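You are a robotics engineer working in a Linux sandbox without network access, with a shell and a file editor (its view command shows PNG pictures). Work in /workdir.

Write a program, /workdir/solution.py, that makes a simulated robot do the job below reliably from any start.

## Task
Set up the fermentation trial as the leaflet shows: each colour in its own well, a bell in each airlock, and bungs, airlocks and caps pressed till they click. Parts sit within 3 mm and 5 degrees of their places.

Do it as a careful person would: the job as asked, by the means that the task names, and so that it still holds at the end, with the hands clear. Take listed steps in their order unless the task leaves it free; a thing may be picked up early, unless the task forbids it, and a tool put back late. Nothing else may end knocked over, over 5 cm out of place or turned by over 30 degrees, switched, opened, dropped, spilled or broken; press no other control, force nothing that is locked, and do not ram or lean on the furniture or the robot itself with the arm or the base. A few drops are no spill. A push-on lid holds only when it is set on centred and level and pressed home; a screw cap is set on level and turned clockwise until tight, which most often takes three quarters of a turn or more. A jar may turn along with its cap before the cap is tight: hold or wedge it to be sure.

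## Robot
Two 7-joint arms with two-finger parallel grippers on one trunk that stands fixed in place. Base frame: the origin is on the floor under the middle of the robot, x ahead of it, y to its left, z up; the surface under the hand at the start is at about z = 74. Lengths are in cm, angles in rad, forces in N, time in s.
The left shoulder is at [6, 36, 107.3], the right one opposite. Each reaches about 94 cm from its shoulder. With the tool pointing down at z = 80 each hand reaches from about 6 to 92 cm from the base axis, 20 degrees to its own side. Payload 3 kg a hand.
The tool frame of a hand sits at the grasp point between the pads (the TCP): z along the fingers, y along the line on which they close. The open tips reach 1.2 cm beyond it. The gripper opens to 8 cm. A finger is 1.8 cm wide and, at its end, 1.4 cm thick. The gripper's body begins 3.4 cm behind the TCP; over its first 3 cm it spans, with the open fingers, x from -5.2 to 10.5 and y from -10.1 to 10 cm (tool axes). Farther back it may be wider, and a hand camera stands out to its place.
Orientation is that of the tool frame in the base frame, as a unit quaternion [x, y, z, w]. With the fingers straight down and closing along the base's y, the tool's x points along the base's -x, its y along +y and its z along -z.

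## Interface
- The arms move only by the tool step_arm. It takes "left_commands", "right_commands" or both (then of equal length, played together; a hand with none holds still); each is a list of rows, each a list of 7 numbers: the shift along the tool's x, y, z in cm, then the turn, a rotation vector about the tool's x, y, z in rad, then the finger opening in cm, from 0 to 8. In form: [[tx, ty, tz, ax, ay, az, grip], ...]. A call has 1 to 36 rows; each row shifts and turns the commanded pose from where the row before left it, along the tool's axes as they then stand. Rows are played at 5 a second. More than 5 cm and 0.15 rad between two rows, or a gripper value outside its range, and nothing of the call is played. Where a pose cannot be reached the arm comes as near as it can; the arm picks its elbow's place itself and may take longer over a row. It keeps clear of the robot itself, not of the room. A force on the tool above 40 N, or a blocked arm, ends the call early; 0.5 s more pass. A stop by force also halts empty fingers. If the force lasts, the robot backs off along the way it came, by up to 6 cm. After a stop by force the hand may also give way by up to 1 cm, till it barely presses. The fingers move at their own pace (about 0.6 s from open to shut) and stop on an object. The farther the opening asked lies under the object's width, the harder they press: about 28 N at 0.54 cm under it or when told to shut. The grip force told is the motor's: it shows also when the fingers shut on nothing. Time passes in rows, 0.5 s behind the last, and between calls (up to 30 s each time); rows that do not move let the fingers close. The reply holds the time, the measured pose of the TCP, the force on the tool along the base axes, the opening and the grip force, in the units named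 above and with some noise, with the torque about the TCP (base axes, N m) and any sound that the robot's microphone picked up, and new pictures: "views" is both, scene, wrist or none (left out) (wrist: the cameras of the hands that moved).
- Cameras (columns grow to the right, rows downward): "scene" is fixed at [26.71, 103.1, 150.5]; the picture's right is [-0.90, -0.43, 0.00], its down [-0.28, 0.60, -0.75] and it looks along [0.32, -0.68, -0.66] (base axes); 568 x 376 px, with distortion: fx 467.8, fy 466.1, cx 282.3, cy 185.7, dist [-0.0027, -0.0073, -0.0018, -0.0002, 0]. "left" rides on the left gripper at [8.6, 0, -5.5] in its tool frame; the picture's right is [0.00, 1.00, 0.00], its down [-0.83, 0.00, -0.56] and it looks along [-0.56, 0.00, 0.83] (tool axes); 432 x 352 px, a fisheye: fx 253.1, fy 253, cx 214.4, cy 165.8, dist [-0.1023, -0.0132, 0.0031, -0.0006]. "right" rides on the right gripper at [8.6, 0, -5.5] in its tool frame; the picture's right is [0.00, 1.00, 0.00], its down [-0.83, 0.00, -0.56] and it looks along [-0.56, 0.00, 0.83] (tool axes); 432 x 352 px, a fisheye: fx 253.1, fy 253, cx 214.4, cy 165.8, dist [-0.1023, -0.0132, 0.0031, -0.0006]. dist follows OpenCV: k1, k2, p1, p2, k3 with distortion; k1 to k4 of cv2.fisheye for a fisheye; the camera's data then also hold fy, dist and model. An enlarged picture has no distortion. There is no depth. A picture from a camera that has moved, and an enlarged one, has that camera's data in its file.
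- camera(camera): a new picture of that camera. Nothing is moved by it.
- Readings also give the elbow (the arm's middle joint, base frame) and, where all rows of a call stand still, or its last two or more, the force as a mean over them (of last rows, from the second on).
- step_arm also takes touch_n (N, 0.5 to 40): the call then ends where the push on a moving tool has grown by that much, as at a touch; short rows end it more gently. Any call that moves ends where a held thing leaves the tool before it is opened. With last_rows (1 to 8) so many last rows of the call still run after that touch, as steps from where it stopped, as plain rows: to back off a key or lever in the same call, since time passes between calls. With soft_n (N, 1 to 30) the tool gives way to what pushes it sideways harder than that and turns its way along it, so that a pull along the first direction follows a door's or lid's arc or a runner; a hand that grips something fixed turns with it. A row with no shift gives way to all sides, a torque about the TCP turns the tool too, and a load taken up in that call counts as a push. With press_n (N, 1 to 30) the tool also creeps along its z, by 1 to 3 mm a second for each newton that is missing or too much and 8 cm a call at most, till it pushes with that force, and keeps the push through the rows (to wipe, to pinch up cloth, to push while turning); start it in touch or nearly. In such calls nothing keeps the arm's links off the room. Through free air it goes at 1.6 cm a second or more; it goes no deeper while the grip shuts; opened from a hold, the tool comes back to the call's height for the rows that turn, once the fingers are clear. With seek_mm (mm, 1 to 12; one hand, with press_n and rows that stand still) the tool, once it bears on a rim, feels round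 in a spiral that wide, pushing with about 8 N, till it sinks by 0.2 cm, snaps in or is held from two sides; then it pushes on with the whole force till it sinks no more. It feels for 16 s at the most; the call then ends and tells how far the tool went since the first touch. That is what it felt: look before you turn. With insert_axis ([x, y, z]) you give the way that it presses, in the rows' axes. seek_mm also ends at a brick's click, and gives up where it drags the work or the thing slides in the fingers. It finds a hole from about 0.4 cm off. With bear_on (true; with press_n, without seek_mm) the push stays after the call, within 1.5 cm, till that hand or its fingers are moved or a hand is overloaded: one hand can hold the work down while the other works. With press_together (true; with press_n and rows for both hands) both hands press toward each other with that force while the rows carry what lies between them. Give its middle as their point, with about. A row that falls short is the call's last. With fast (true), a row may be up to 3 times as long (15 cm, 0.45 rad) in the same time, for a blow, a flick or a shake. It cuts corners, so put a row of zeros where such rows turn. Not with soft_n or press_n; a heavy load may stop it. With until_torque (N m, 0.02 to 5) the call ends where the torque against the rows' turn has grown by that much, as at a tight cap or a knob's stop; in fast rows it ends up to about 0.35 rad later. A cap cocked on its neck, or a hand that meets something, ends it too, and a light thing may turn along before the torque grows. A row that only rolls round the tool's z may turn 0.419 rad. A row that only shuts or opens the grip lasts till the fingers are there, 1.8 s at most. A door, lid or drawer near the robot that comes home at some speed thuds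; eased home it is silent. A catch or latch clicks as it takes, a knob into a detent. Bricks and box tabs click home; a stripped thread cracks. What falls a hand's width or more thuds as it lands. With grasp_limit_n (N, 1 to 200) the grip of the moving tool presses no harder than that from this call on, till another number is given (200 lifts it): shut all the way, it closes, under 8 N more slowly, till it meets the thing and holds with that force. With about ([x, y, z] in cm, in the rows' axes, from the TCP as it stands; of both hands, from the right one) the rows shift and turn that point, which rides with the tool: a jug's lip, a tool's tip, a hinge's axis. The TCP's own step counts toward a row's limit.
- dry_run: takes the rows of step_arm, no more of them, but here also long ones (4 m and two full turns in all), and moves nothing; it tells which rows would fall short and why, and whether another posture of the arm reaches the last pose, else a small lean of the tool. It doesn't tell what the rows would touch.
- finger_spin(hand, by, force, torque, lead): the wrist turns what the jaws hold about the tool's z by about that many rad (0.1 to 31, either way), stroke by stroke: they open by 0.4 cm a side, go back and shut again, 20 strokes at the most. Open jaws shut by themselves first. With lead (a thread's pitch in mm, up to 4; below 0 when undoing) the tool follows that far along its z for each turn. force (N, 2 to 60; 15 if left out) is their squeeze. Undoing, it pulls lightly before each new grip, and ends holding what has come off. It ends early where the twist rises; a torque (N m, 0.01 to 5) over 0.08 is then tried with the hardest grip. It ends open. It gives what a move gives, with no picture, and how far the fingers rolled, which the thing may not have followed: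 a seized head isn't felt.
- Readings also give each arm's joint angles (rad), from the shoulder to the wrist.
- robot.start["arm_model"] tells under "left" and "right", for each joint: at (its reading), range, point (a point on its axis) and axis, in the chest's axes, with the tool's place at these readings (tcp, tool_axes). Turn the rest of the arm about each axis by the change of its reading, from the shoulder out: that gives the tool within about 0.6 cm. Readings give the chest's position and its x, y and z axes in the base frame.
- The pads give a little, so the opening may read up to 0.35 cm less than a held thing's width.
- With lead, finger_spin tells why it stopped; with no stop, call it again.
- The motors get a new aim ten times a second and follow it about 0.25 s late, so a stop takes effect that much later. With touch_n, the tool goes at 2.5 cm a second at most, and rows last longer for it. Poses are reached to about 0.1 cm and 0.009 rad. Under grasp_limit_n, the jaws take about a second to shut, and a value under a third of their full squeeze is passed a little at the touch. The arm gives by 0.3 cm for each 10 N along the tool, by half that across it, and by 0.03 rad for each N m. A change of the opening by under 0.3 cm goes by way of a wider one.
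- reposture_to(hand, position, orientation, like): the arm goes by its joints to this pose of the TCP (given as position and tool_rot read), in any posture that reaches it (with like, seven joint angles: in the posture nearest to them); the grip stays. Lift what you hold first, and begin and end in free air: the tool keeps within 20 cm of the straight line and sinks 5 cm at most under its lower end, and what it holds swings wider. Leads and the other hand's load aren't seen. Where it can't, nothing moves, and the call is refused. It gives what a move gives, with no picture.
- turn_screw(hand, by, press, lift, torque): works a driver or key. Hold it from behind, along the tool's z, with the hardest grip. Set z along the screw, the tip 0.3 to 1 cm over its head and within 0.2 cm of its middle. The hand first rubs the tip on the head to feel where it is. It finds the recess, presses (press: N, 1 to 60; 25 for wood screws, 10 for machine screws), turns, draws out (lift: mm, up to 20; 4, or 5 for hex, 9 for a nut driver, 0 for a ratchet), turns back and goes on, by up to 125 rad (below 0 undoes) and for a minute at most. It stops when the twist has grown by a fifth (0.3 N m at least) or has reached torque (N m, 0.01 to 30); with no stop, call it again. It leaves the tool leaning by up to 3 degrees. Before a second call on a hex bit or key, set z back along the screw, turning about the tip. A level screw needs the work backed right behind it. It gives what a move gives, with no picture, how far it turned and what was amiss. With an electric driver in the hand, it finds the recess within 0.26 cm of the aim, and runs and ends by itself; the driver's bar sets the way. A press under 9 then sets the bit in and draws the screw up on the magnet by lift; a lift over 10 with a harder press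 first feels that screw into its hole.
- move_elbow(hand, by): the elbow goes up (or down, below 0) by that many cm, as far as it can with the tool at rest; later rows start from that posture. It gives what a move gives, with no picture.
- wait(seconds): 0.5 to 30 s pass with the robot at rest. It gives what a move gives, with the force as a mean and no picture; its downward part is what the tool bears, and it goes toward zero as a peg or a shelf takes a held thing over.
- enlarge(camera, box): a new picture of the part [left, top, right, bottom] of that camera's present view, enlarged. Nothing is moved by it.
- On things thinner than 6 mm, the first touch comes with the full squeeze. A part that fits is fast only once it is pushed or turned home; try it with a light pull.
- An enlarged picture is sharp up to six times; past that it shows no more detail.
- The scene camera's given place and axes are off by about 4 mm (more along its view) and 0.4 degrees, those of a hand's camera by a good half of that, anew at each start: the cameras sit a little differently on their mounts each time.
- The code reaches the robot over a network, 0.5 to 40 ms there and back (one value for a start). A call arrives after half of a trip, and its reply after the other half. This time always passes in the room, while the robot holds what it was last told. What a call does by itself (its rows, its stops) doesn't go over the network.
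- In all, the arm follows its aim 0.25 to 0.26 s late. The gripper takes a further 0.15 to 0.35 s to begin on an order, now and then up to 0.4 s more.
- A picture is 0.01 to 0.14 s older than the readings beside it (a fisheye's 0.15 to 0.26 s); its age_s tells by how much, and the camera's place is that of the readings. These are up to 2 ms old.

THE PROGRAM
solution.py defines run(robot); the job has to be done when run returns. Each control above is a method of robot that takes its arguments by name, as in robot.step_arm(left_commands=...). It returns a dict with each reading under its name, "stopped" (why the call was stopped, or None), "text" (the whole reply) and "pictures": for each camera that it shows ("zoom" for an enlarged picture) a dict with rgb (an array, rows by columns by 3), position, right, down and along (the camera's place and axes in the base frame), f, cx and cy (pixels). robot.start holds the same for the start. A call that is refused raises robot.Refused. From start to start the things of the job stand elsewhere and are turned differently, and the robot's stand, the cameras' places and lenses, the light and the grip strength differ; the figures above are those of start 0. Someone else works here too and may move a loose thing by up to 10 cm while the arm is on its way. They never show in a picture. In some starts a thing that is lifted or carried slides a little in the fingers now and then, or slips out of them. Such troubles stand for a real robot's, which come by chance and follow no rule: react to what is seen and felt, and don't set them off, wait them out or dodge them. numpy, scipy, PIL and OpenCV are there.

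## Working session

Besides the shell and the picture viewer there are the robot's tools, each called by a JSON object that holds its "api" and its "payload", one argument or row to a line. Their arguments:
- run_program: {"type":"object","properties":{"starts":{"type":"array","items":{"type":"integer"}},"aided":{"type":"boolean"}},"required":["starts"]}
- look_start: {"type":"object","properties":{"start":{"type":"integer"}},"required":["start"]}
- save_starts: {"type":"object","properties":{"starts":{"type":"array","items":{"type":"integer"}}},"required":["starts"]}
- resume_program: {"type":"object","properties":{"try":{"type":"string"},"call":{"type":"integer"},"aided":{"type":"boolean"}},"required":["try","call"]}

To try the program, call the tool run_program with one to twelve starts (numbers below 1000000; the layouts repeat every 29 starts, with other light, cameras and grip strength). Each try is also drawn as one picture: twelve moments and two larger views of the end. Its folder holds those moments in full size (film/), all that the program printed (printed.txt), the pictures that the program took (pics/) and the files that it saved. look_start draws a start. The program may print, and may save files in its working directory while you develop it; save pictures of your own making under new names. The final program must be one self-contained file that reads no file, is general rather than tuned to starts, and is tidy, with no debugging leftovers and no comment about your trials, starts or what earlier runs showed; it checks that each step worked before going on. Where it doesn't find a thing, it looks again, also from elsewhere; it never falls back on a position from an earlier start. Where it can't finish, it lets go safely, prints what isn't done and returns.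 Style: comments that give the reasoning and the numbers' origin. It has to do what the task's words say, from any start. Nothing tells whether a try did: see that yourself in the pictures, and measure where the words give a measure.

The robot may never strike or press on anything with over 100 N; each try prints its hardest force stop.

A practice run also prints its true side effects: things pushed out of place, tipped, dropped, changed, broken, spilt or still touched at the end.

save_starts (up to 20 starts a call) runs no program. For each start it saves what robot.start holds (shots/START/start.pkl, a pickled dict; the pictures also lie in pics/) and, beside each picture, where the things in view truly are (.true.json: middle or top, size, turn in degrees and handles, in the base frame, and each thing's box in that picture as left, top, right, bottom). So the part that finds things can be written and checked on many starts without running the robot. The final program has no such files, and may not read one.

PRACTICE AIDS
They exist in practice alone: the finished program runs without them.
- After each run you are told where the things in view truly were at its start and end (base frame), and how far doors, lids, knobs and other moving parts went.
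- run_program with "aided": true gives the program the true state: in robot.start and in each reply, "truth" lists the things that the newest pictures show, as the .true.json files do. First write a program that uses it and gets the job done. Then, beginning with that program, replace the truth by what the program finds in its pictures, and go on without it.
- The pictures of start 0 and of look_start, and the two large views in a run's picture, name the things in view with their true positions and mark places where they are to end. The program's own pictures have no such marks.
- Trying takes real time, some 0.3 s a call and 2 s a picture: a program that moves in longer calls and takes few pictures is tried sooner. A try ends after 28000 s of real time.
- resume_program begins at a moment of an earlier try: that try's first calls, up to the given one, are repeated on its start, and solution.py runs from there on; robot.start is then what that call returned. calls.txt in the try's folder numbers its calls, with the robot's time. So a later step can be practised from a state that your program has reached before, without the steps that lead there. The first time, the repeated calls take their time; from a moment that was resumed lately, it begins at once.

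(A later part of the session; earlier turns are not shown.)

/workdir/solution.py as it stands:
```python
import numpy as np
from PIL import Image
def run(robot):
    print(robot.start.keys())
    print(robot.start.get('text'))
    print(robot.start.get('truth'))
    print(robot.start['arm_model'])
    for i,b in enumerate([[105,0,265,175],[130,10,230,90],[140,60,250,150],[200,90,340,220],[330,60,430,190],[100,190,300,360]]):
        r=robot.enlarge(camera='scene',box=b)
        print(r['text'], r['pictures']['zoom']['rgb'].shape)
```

View /workdir/pics/sheet0.png

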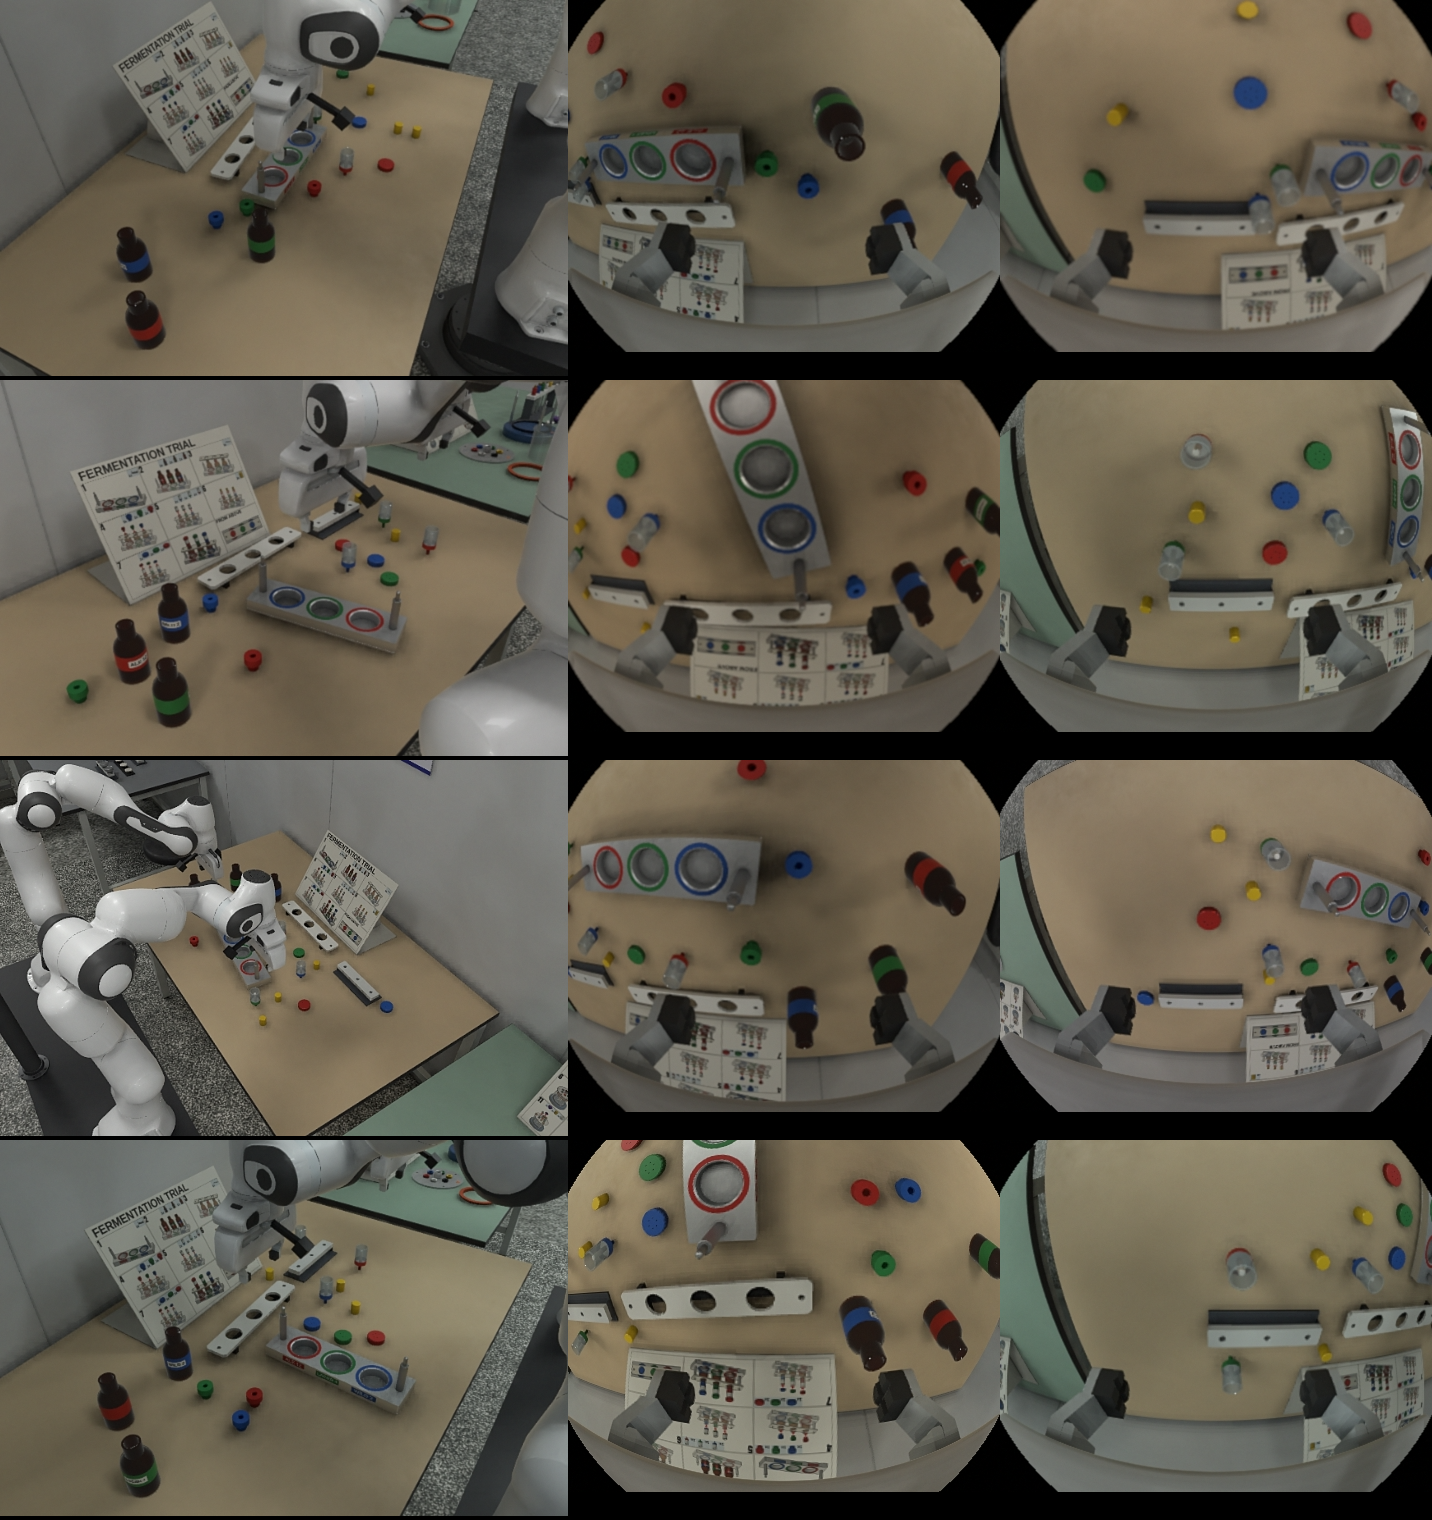

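View /workdir/pics/sheet4.png

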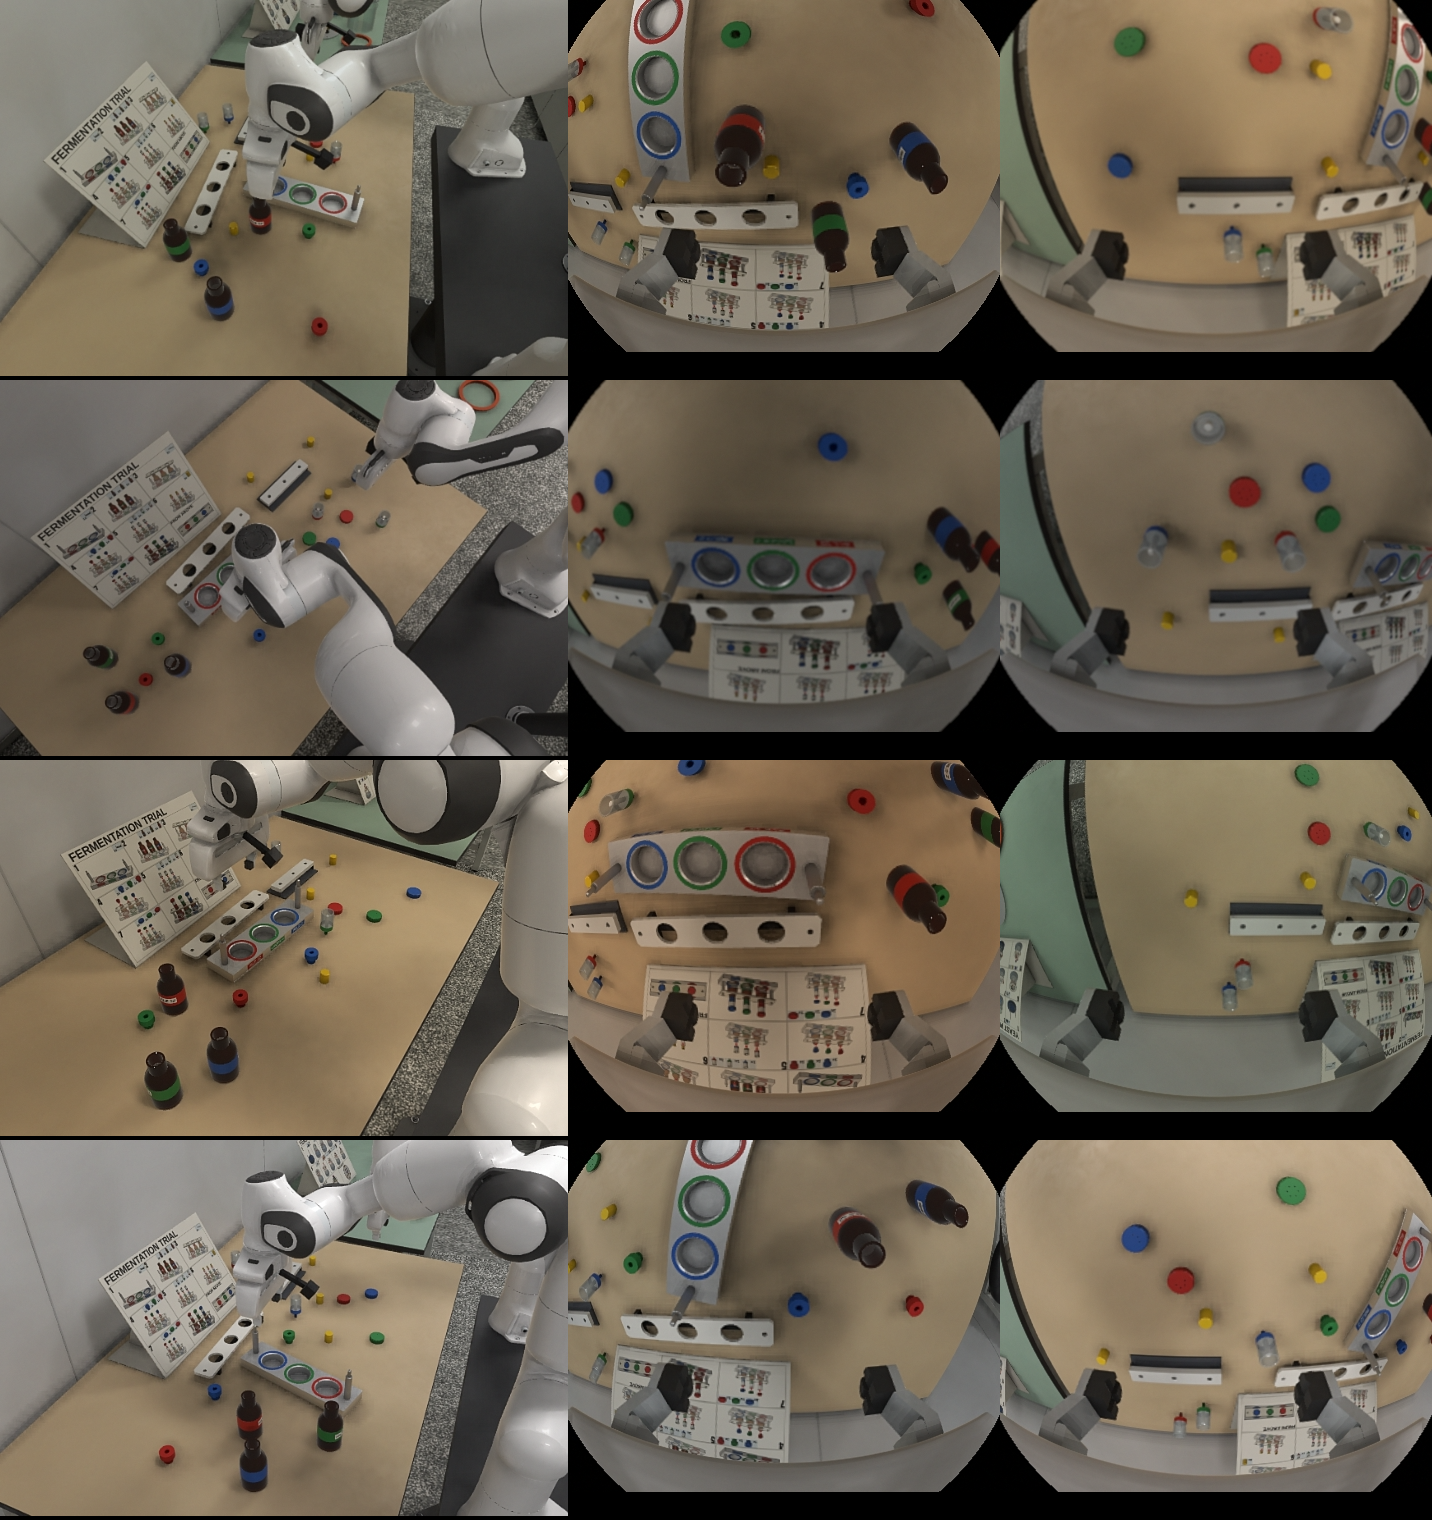

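View /workdir/pics/sheet8.png

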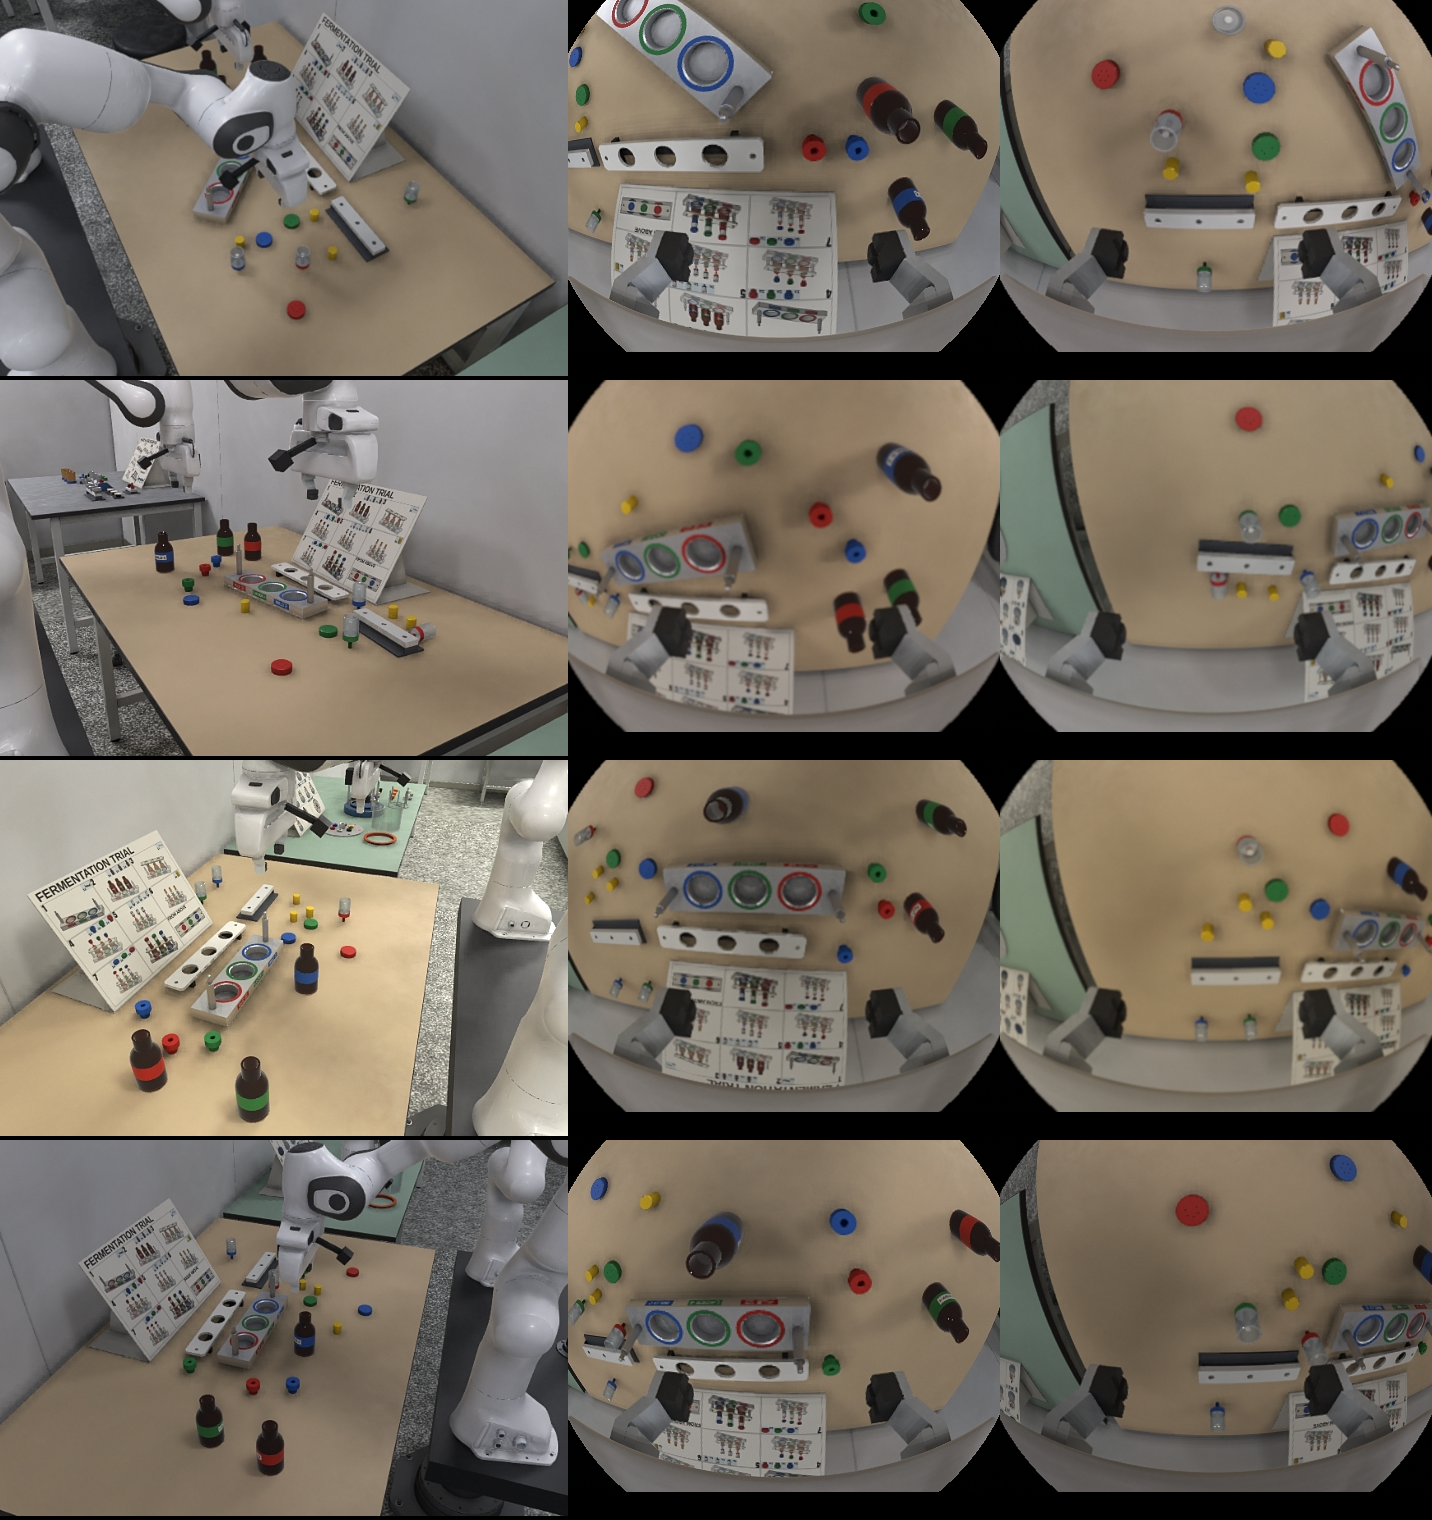

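View /workdir/pics/sheet12.png

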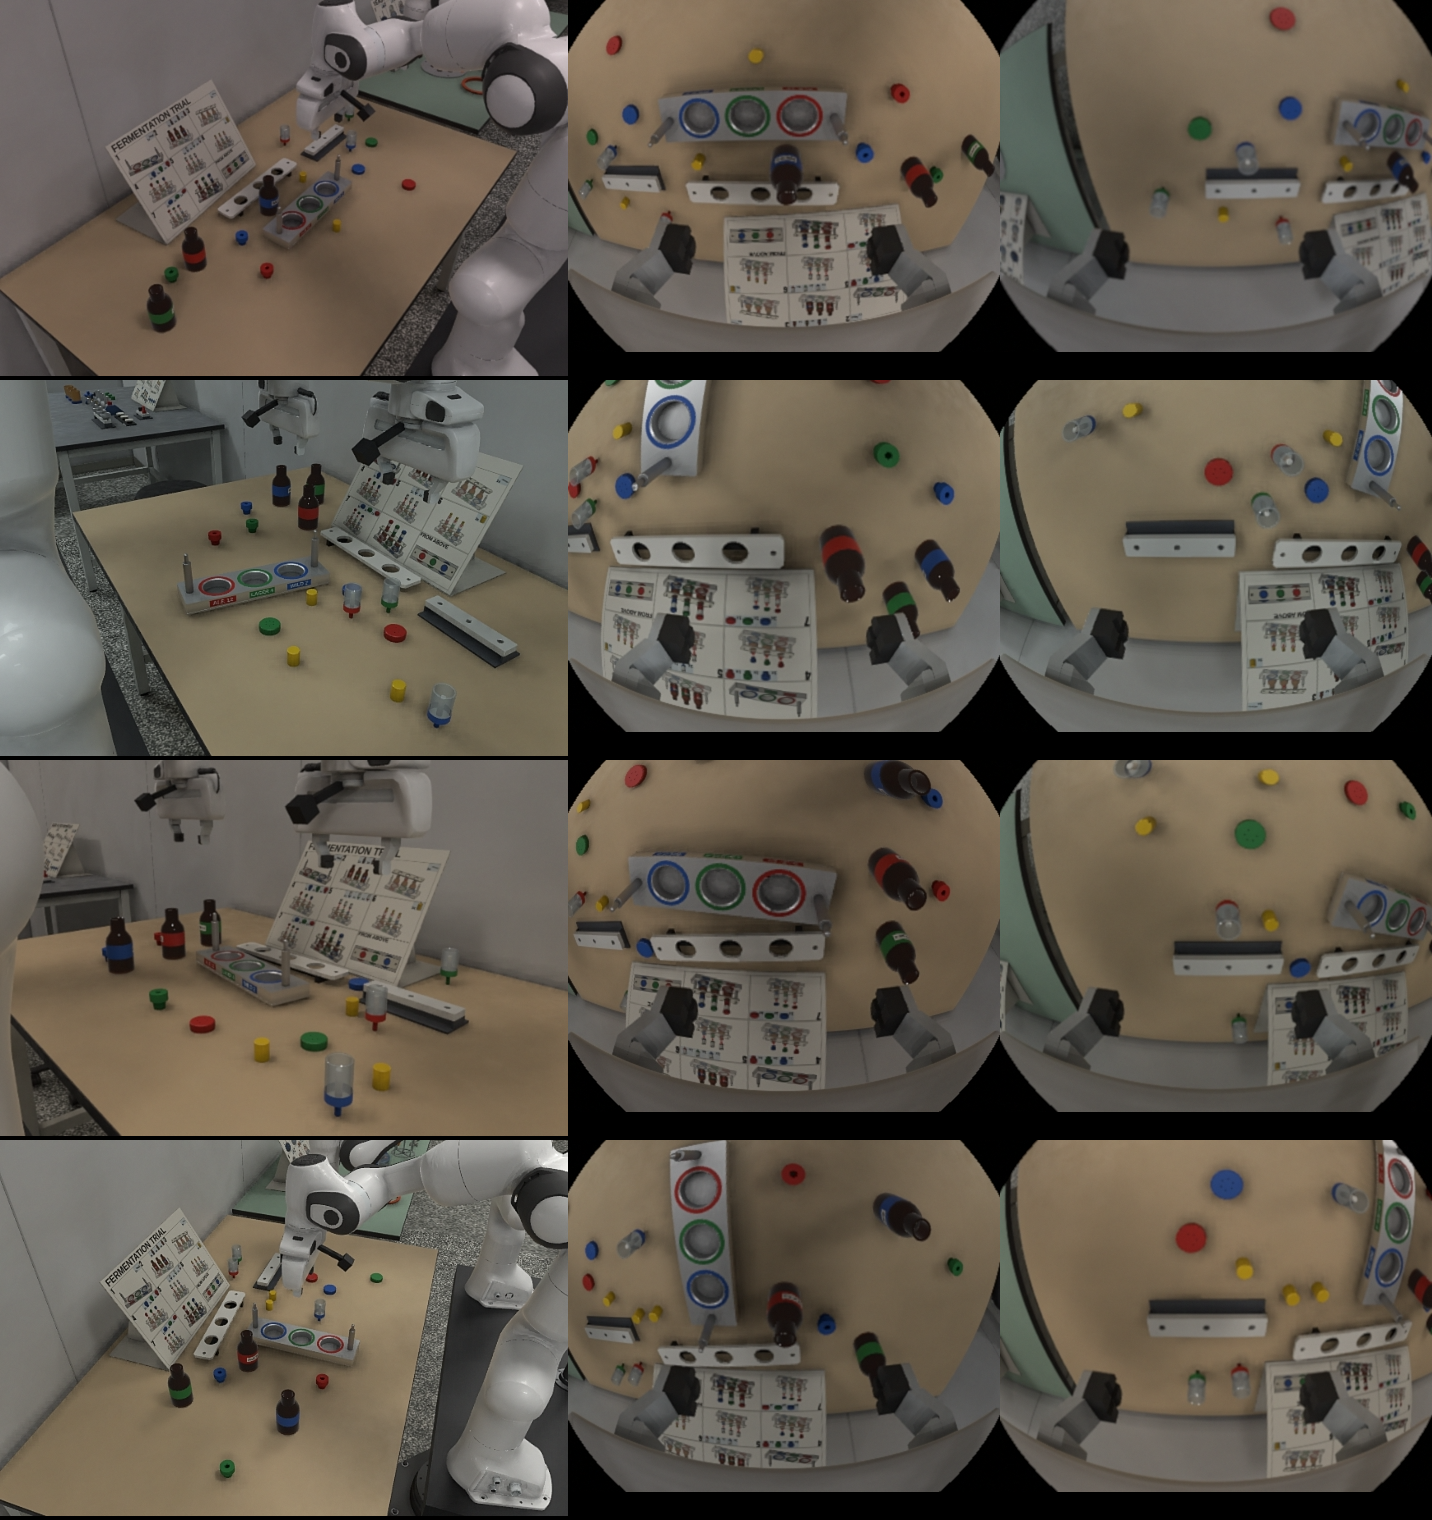

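```bash
cd /workdir; cat > v2.py <<'E'
import pickle,numpy as np,json
for s in range(20):
    T={}
    for c in ('scene','left','right'):
        for t in json.load(open(f'shots/{s}/pics/000_{c}.true.json'))['things']:
            T[(t['name'],tuple(t['centre']))]=t
    print(s,len(T),sorted(set(t['foot_top_z'][0] for t in T.values())),[t for t in T.values() if t['tilt']!=0], [t['size'] for t in T.values() if t['name'] in('bottle block','red label bottle','red airlock')])
E
python3 v2.py; python3 -c "
import pickle
d=pickle.load(open('shots/3/start.pkl','rb'))
print({k:(v if k!='rgb' else 0) for k,v in d['pictures']['left'].items()})"; cat runs/002_start0/pics/001_zoom.json; cat runs/002_start0/calls.txt
```

```text
0 16 [74.0, 75.6] [] [[32.0, 8.8, 11.8], [5.6, 5.6, 11.8], [3.3, 3.3, 7.4]]
1 16 [74.0, 75.6] [] [[32.0, 8.8, 11.8], [5.6, 5.6, 11.8], [3.3, 3.3, 7.4]]
2 16 [74.0, 75.6] [] [[32.0, 8.8, 11.8], [5.6, 5.6, 11.8], [3.3, 3.3, 7.4]]
3 16 [74.0, 75.6] [] [[32.0, 8.8, 11.8], [5.6, 5.6, 11.8], [3.3, 3.3, 7.4]]
4 16 [74.0, 75.6] [] [[32.0, 8.8, 11.8], [5.6, 5.6, 11.8], [3.3, 3.3, 7.4]]
5 16 [74.0, 75.6] [] [[32.0, 8.8, 11.8], [5.6, 5.6, 11.8], [3.3, 3.3, 7.4]]
6 16 [74.0, 75.6] [] [[32.0, 8.8, 11.8], [5.6, 5.6, 11.8], [3.3, 3.3, 7.4]]
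7 16 [74.0, 75.6] [] [[32.0, 8.8, 11.8], [5.6, 5.6, 11.8], [3.3, 3.3, 7.4]]
8 16 [74.0, 75.6] [] [[32.0, 8.8, 11.8], [5.6, 5.6, 11.8], [3.3, 3.3, 7.4]]
9 16 [73.6, 74.0, 75.6] [{'name': 'red airlock', 'centre': [84.8, -35.1, 75.6], 'size': [3.3, 3.3, 7.4], 'yaw': 92.0, 'tilt': 90, 'foot_top_z': [73.6, 77.7], 'box': [210, 192, 227, 220]}] [[32.0, 8.8, 11.8], [5.6, 5.6, 11.8], [3.3, 3.3, 7.4]]
10 16 [74.0, 75.6] [] [[32.0, 8.8, 11.8], [5.6, 5.6, 11.8], [3.3, 3.3, 7.4]]
11 16 [74.0, 75.6] [] [[32.0, 8.8, 11.8], [5.6, 5.6, 11.8], [3.3, 3.3, 7.4]]
12 16 [74.0, 75.6] [] [[32.0, 8.8, 11.8], [5.6, 5.6, 11.8], [3.3, 3.3, 7.4]]
13 16 [74.0, 75.6] [] [[32.0, 8.8, 11.8], [5.6, 5.6, 11.8], [3.3, 3.3, 7.4]]
14 16 [74.0, 75.6] [] [[32.0, 8.8, 11.8], [5.6, 5.6, 11.8], [3.3, 3.3, 7.4]]
15 16 [74.0, 75.6] [] [[32.0, 8.8, 11.8], [5.6, 5.6, 11.8], [3.3, 3.3, 7.4]]
16 16 [74.0, 75.6] [] [[32.0, 8.8, 11.8], [5.6, 5.6, 11.8], [3.3, 3.3, 7.4]]
17 16 [74.0, 75.6] [] [[32.0, 8.8, 11.8], [5.6, 5.6, 11.8], [3.3, 3.3, 7.4]]
18 16 [74.0, 75.6] [] [[32.0, 8.8, 11.8], [5.6, 5.6, 11.8], [3.3, 3.3, 7.4]]
19 16 [74.0, 75.6] [] [[32.0, 8.8, 11.8], [5.6, 5.6, 11.8], [3.3, 3.3, 7.4]]
{'position': array([ 54.55,  19.86, 106.1 ]), 'right': array([3.e-04, 1.e+00, 4.e-04]), 'down': array([ 8.278e-01, -5.000e-04,  5.610e-01]), 'along': array([ 5.610e-01,  3.000e-04, -8.278e-01]), 'f': 253.1, 'cx': 214.4, 'cy': 165.8, 'fy': 253.0, 'dist': array([-0.1023, -0.0132,  0.0031, -0.0006]), 'model': 'fisheye', 'age_s': 0.232, 'rgb': 0}
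{"position": [26.71, 103.1, 150.5], "right": [-0.9046, -0.4264, 0.0], "down": [-0.2835, 0.6014, -0.747], "along": [0.3185, -0.6757, -0.6648], "f": 1003.7, "cx": 492.7, "cy": 399.3, "age_s": 0.112}1 0.0 s enlarge
2 0.1 s enlarge
3 0.1 s enlarge
4 0.1 s enlarge
5 0.1 s enlarge
6 0.2 s enlarge
```

{"api": "look_start", "payload": {
  "start": 9
}}

```text
time_s: 0.0
left_position: [54.95, 24.15, 102.25]
left_tool_rot: [0.0, 1.0, 0.0, 0.0]
left_contact_force: [-0.2, 0.1, 0.4]
left_wrist_torque: [-0.02, 0.02, 0.0]
left_opening: 7.99
left_grasp_force: 0.1
left_joint angles: [0.113, -0.075, 0.124, 2.288, 0.012, 0.927, 0.229]
left_elbow: [11.78, 34.17, 139.42]
right_position: [58.61, -36.16, 108.25]
right_tool_rot: [0.0, 1.0, 0.0, 0.0]
right_contact_force: [-0.2, 0.4, -1.0]
right_wrist_torque: [0.0, 0.03, 0.02]
right_opening: 8.0
right_grasp_force: 0.1
right_joint angles: [-0.002, -0.072, 0.0, 2.122, 0.0, 1.089, -0.003]
right_elbow: [11.99, -36.11, 139.27]
chest position: [0.01, 0.01, 107.32]
chest axes: [[1.0, 0.0, 0.0], [0.0, 1.0, 0.0], [0.0, 0.0, 1.0]]
pictures: runs/003_start9/pics/000_scene.png, runs/003_start9/pics/000_right.png, runs/003_start9/pics/000_left.png
```

View /workdir/runs/003_start9/pics/000_scene.png

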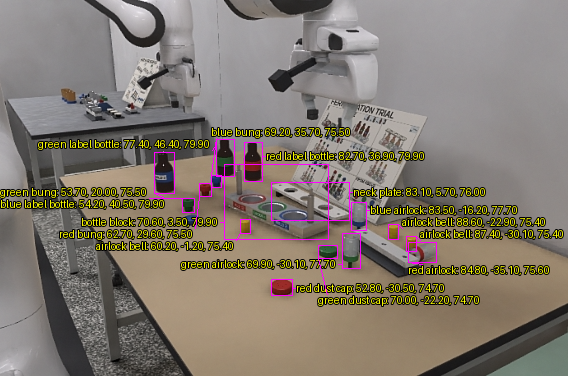

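```bash
cd /workdir; mkdir -p dev; cat > dev/base.py <<'E'
import numpy as np, pickle
from scipy.spatial.transform import Rotation as Rot
DOWN=np.diag([-1.,1,-1])
def down(yaw=0,pitch=0):
    return Rot.from_euler('z',yaw,degrees=True).as_matrix()@Rot.from_euler('y',-pitch,degrees=True).as_matrix()@DOWN
class B:
    def __init__(s,robot):
        s.r=robot; s.last=robot.start; s.grip={'left':8,'right':8}; s.n=0; s.shots=[]
    def pose(s,h):
        return np.array(s.last[h+'_position'],float),Rot.from_quat(s.last[h+'_tool_rot']).as_matrix()
    def rows(s,h,p,R,grip,step=4.,astep=.13):
        p0,R0=s.pose(h)
        rv=Rot.from_matrix(R0.T@R).as_rotvec()
        n=int(max(1,np.ceil(np.linalg.norm(p-p0)/step),np.ceil(np.linalg.norm(rv)/astep)))
        out=[]
        for i in range(n):
            Ri=R0@Rot.from_rotvec(rv*i/n).as_matrix()
            out.append([*map(float,Ri.T@(p-p0)/n),*map(float,rv/n),float(grip)])
        return out
    def move(s,h,p,R=None,grip=None,step=4.,**k):
        if R is None: R=s.pose(h)[1]
        if grip is not None: s.grip[h]=grip
        rows=s.rows(h,np.array(p,float),R,s.grip[h],step)
        for i in range(0,len(rows),36):
            s.last=s.r.step_arm(**{h+'_commands':rows[i:i+36]},views='none',**k)
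            if s.last['stopped']: print('STOP',s.last['stopped']); break
        p1,R1=s.pose(h)
        print(h,'t',s.last['time_s'],'err',np.round(p1-p,2),np.round(Rot.from_matrix(R1@R.T).as_rotvec(),3),'F',s.last[h+'_contact_force'])
        return s.last
    def snap(s,cam,box=None):
        r=s.r.camera(camera=cam) if box is None else s.r.enlarge(camera=cam,box=box)
        pic=r['pictures'][cam if box is None else 'zoom']
        s.shots.append(dict(pic=pic,cam=cam,box=box,read={k:v for k,v in s.last.items() if k not in('pictures',)},truth=r.get('truth')))
        return r
    def save(s):
        pickle.dump(s.shots,open('shots.pkl','wb'))
E
cat dev/base.py > solution.py; cat >> solution.py <<'E'
def run(robot):
    b=B(robot)
    r=b.move('left',[66,18,106],down(0,25))
    print(r['text']); print(r.keys())
    r=b.snap('left'); print(r['text']); print(r.keys())
    r=b.snap('left',[110,60,320,240]); print(r['text']); print({k:v for k,v in r['pictures']['zoom'].items() if k!='rgb'},r['pictures']['zoom']['rgb'].shape)
    for y in (60,120,180):
      for x in (110,180,250):
        b.snap('left',[x,y,x+80,y+65])
    b.move('left',[66,20,100],down(0))
    b.snap('left')
    b.snap('left',[0,0,432,352])
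    b.snap('left',[110,20,320,200])
    r=robot.dry_run(right_commands=[[-40,-20,18,0,0,0,8]]); print(r['text'],r.keys())
    b.save()
E
```

```text
(no output)
```

{"api": "run_program", "payload": {
  "starts": [0]
}}

```text
start 0: the program ran to its end; ended at 4 s after 17 calls; force stops 0; side effects: none; picture: runs/004_start0/film.png
truly, at the start (base frame, cm): bottle block middle [65.5, 20.0, 79.9], turned -90.0 degrees; neck plate middle [78.8, 17.5, 76.0], turned -85.0 degrees; red label bottle middle [67.5, 74.1, 79.9], turned 67.0 degrees; airlock bell middle [57.1, -22.3, 75.4], turned 53.0 degrees; green label bottle middle [58.1, 48.4, 79.9], turned 6.0 degrees; airlock bell middle [39.0, -6.1, 75.4], turned -107.0 degrees; blue label bottle middle [78.4, 63.4, 79.9], turned 150.0 degrees; airlock bell middle [44.1, -5.9, 75.4], turned 52.0 degrees; red bung middle [55.2, 27.2, 75.5], turned -74.0 degrees; red airlock middle [51.0, 17.3, 77.7], turned -98.0 degrees; red dust cap middle [42.8, 10.2, 74.7], turned -25.0 degrees; green bung middle [66.5, 39.5, 75.5], turned 10.0 degrees; green airlock middle [66.2, -0.1, 77.7], turned 27.0 degrees; green dust cap middle [68.8, -29.5, 74.7], turned -119.0 degrees; blue bung middle [70.7, 45.7, 75.5], turned 27.0 degrees; blue airlock middle [71.7, -2.7, 77.7], turned 0.0 degrees
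truly, at the end (base frame, cm): bottle block middle [65.5, 20.0, 79.9], turned -90.0 degrees; neck plate middle [78.8, 17.5, 76.0], turned -85.0 degrees; red label bottle middle [67.5, 74.1, 79.9], turned 67.0 degrees; airlock bell middle [57.1, -22.3, 75.4], turned 53.0 degrees; green label bottle middle [58.1, 48.4, 79.9], turned 6.0 degrees; airlock bell middle [39.0, -6.1, 75.4], turned -107.0 degrees; blue label bottle middle [78.4, 63.4, 79.9], turned 150.0 degrees; airlock bell middle [44.1, -5.9, 75.4], turned 52.0 degrees; red bung middle [55.2, 27.2, 75.5], turned -74.0 degrees; red airlock middle [51.0, 17.3, 77.7], turned -98.0 degrees; red dust cap middle [42.8, 10.2, 74.7], turned -25.0 degrees; green bung middle [66.5, 39.5, 75.5], turned 10.0 degrees; green airlock middle [66.2, -0.1, 77.7], turned 27.0 degrees; green dust cap middle [68.8, -29.5, 74.7], turned -119.0 degrees; blue bung middle [70.7, 45.7, 75.5], turned 27.0 degrees; blue airlock middle [71.7, -2.7, 77.7], turned 0.0 degrees
left t 2.1 err [-0.07 -0.06 -0.01] [0.002 0.005 0.002] F [0.5, 0.3, 0.2]
time_s: 2.1
left_position: [65.93, 17.94, 105.99]
left_tool_rot: [-0.001, 0.977, 0.001, 0.214]
left_contact_force: [0.5, 0.3, 0.2]
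left_wrist_torque: [0.02, 0.0, 0.02]
left_opening: 8.02
left_grasp_force: 0.1
left_joint angles: [0.101, 0.082, 0.204, 2.135, -0.286, 0.531, 0.522]
left_elbow: [16.65, 33.28, 138.02]
right_position: [54.36, -9.53, 98.79]
right_tool_rot: [0.0, 1.0, 0.0, 0.0]
right_contact_force: [0.1, 0.2, 1.0]
right_wrist_torque: [0.01, 0.02, 0.01]
right_opening: 7.99
right_grasp_force: 0.1
right_joint angles: [0.407, 0.108, 0.094, 2.159, -0.014, 0.874, 0.511]
right_elbow: [16.1, -30.63, 137.79]
left joints allow a turn about the tool's z of: [4.189, -1.571]
chest position: [-0.01, -0.01, 107.29]
chest axes: [[1.0, -0.0001, 0.0], [0.0001, 1.0, 0.0001], [0.0, -0.0001, 1.0]]
dict_keys(['stopped', 'text', 'time_s', 'left_position', 'left_tool_rot', 'left_contact_force', 'left_wrist_torque', 'left_opening', 'left_grasp_force', 'left_joint angles', 'left_elbow', 'right_position', 'right_tool_rot', 'right_contact_force', 'right_wrist_torque', 'right_opening', 'right_grasp_force', 'right_joint angles', 'right_elbow', "left joints allow a turn about the tool's z of", 'chest position', 'chest axes', 'pictures'])
taken
dict_keys(['stopped', 'text', 'taken', 'pictures'])
1.72 times; it has an f, cx and cy of its own
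{'position': array([ 55.95,  17.94, 107.36]), 'right': array([-0.0028,  1.    ,  0.0013]), 'down': array([5.173e-01, 3.000e-04, 8.558e-01]), 'along': array([ 0.8558,  0.003 , -0.5173]), 'f': 435.3, 'cx': 214.3, 'cy': 252.3, 'age_s': 0.21} (432, 432, 3)
left t 3.7 err [ 0.04 -0.03  0.08] [-0.004 -0.004 -0.006] F [-0.2, -0.6, 0.8]
right hand would fall short: row 1 (row 1: the arm is stretched; short by 10.1 cm and 0.0 rad; no clear posture reaches the last pose from here) dict_keys(['stopped', 'text', 'right hand would fall short', 'pictures'])
```

```bash
cd /workdir; ls runs/004_start0 runs/004_start0/pics; cat > dev/tile.py <<'E'
import sys,numpy as np
from PIL import Image
out=sys.argv[1]; n=int(sys.argv[2]); fs=sys.argv[3:]
ims=[Image.open(f).convert('RGB') for f in fs]
w=max(i.width for i in ims);h=max(i.height for i in ims)
S=Image.new('RGB',(w*n,h*((len(ims)+n-1)//n)))
for k,i in enumerate(ims): S.paste(i,(w*(k%n),h*(k//n)))
S.save(out)
E
cd runs/004_start0/pics; python3 ../../../dev/tile.py /workdir/pics/a.png 3 $(ls *_zoom.png | sed -n 2,10p);  python3 ../../../dev/tile.py /workdir/pics/b.png 3 001_left.png 002_zoom.png 012_left.png 013_zoom.png 014_zoom.png
```

```text
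runs/004_start0:
calls.txt
film
film.png
pics
printed.txt
shots.pkl
solution.py

runs/004_start0/pics:
000_left.json
000_left.png
000_right.json
000_right.png
000_scene.json
000_scene.png
002_left.json
002_left.png
003_zoom.json
003_zoom.png
004_zoom.json
004_zoom.png
005_zoom.json
005_zoom.png
006_zoom.json
006_zoom.png
007_zoom.json
007_zoom.png
008_zoom.json
008_zoom.png
009_zoom.json
009_zoom.png
010_zoom.json
010_zoom.png
011_zoom.json
011_zoom.png
012_zoom.json
012_zoom.png
014_left.json
014_left.png
015_zoom.json
015_zoom.png
016_zoom.json
016_zoom.pngTraceback (most recent call last):
  File "/workdir/runs/004_start0/pics/../../../dev/tile.py", line 4, in <module>
    ims=[Image.open(f).convert('RGB') for f in fs]
         ~~~~~~~~~~^^^
    fp = builtins.open(filename, "rb")
FileNotFoundError: [Errno 2] No such file or directory: '001_left.png'
```

View /workdir/pics/a.png

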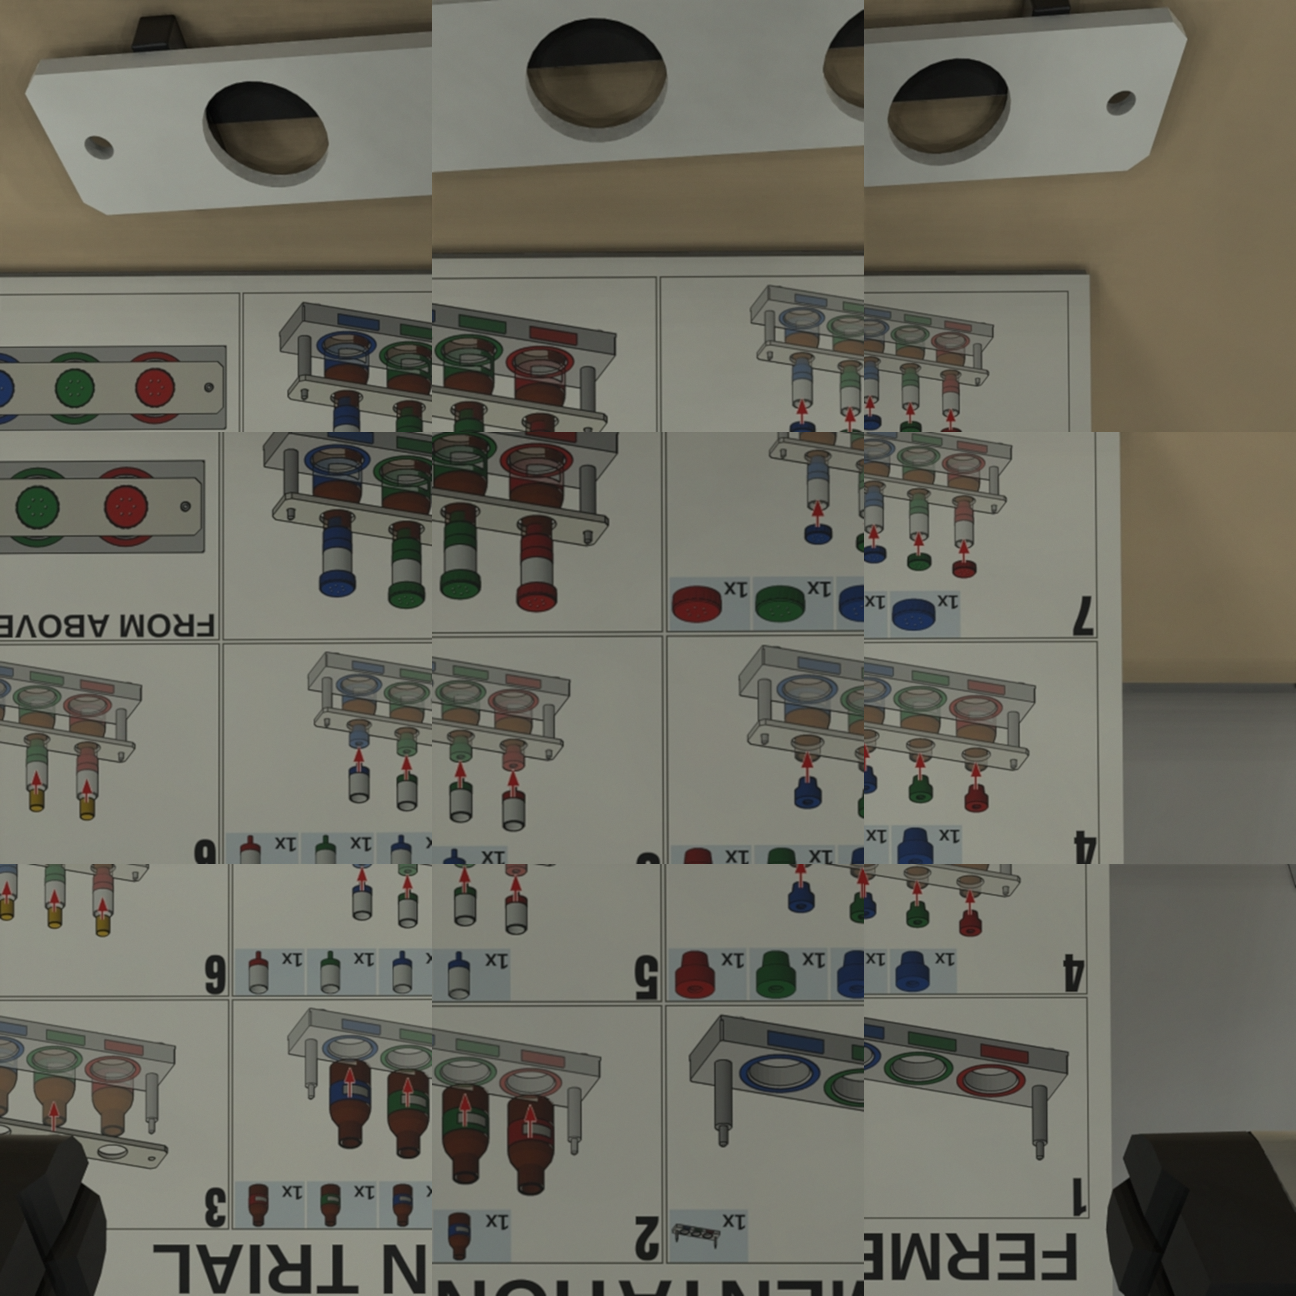

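View /workdir/pics/b.png

```text
The path /workdir/pics/b.png does not exist. Please provide a valid path.
```

```bash
cd /workdir; cat >> dev/base.py <<'E'
def project(pic,P):
    P=np.asarray(P,float)
    A=np.array([pic['right'],pic['down'],pic['along']],float)
    c=(P-np.array(pic['position']))@A.T
    if pic.get('model')=='fisheye':
        r=np.hypot(c[...,0],c[...,1]); th=np.arctan2(r,c[...,2]); k=pic['dist']
        d=th*(1+k[0]*th**2+k[1]*th**4+k[2]*th**6+k[3]*th**8)/np.maximum(r,1e-9)
        x,y=c[...,0]*d,c[...,1]*d
    else: x,y=c[...,0]/c[...,2],c[...,1]/c[...,2]
    return np.stack([pic['f']*x+pic['cx'],pic.get('fy',pic['f'])*y+pic['cy']],-1)
def aim(b,h,P,dist,yaw,pitch):
    R=down(yaw,pitch)
    al=R@np.array([-.56,0,.83]); cam=np.array(P)-al*dist
    b.move(h,cam-R@np.array([8.6,0,-5.5]),R)
def zoomat(b,h,P,half):
    pic=dict(b.r.start['pictures'][h]); p0=np.array(b.r.start[h+'_position']); R0=DOWN
    p,R=b.pose(h); M=R@R0.T
    pic['position']=p+M@(pic['position']-p0)
    for k in('right','down','along'): pic[k]=M@pic[k]
    u,v=project(pic,P)
    b.snap(h,[int(max(0,u-half)),int(max(0,v-half)),int(min(432,u+half)),int(min(352,v+half))])
E
cat dev/base.py > solution.py; cat >> solution.py <<'E'
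def run(robot):
    b=B(robot)
    b.move('right',[45,-35,105],down(0))
    for P,d,half in (([58.1,48.4,80],28,65),([70.7,45.7,75.5],30,36),([51,17.3,77.7],26,45),([42.8,10.2,74.7],26,36),([65.5,28,77],32,60),([65.5,34,82],26,60),([78.8,26,76],36,60),([78.8,17.5,76],36,110),([65.5,20,77],34,120)):
        for pitch in (-20,10):
            aim(b,'left',P,d,0,pitch); zoomat(b,'left',P,half)
    b.move('left',[50,40,105],down(0))
    for P,d,half in (([57.1,-22.3,75.4],22,36),([76,-18,76],32,90),([66.2,-.1,79],24,45)):
        for pitch in (-34,10):
            aim(b,'right',P,d,0,pitch); zoomat(b,'right',P,half)
    b.save()
E
```

```text
(no output)
```

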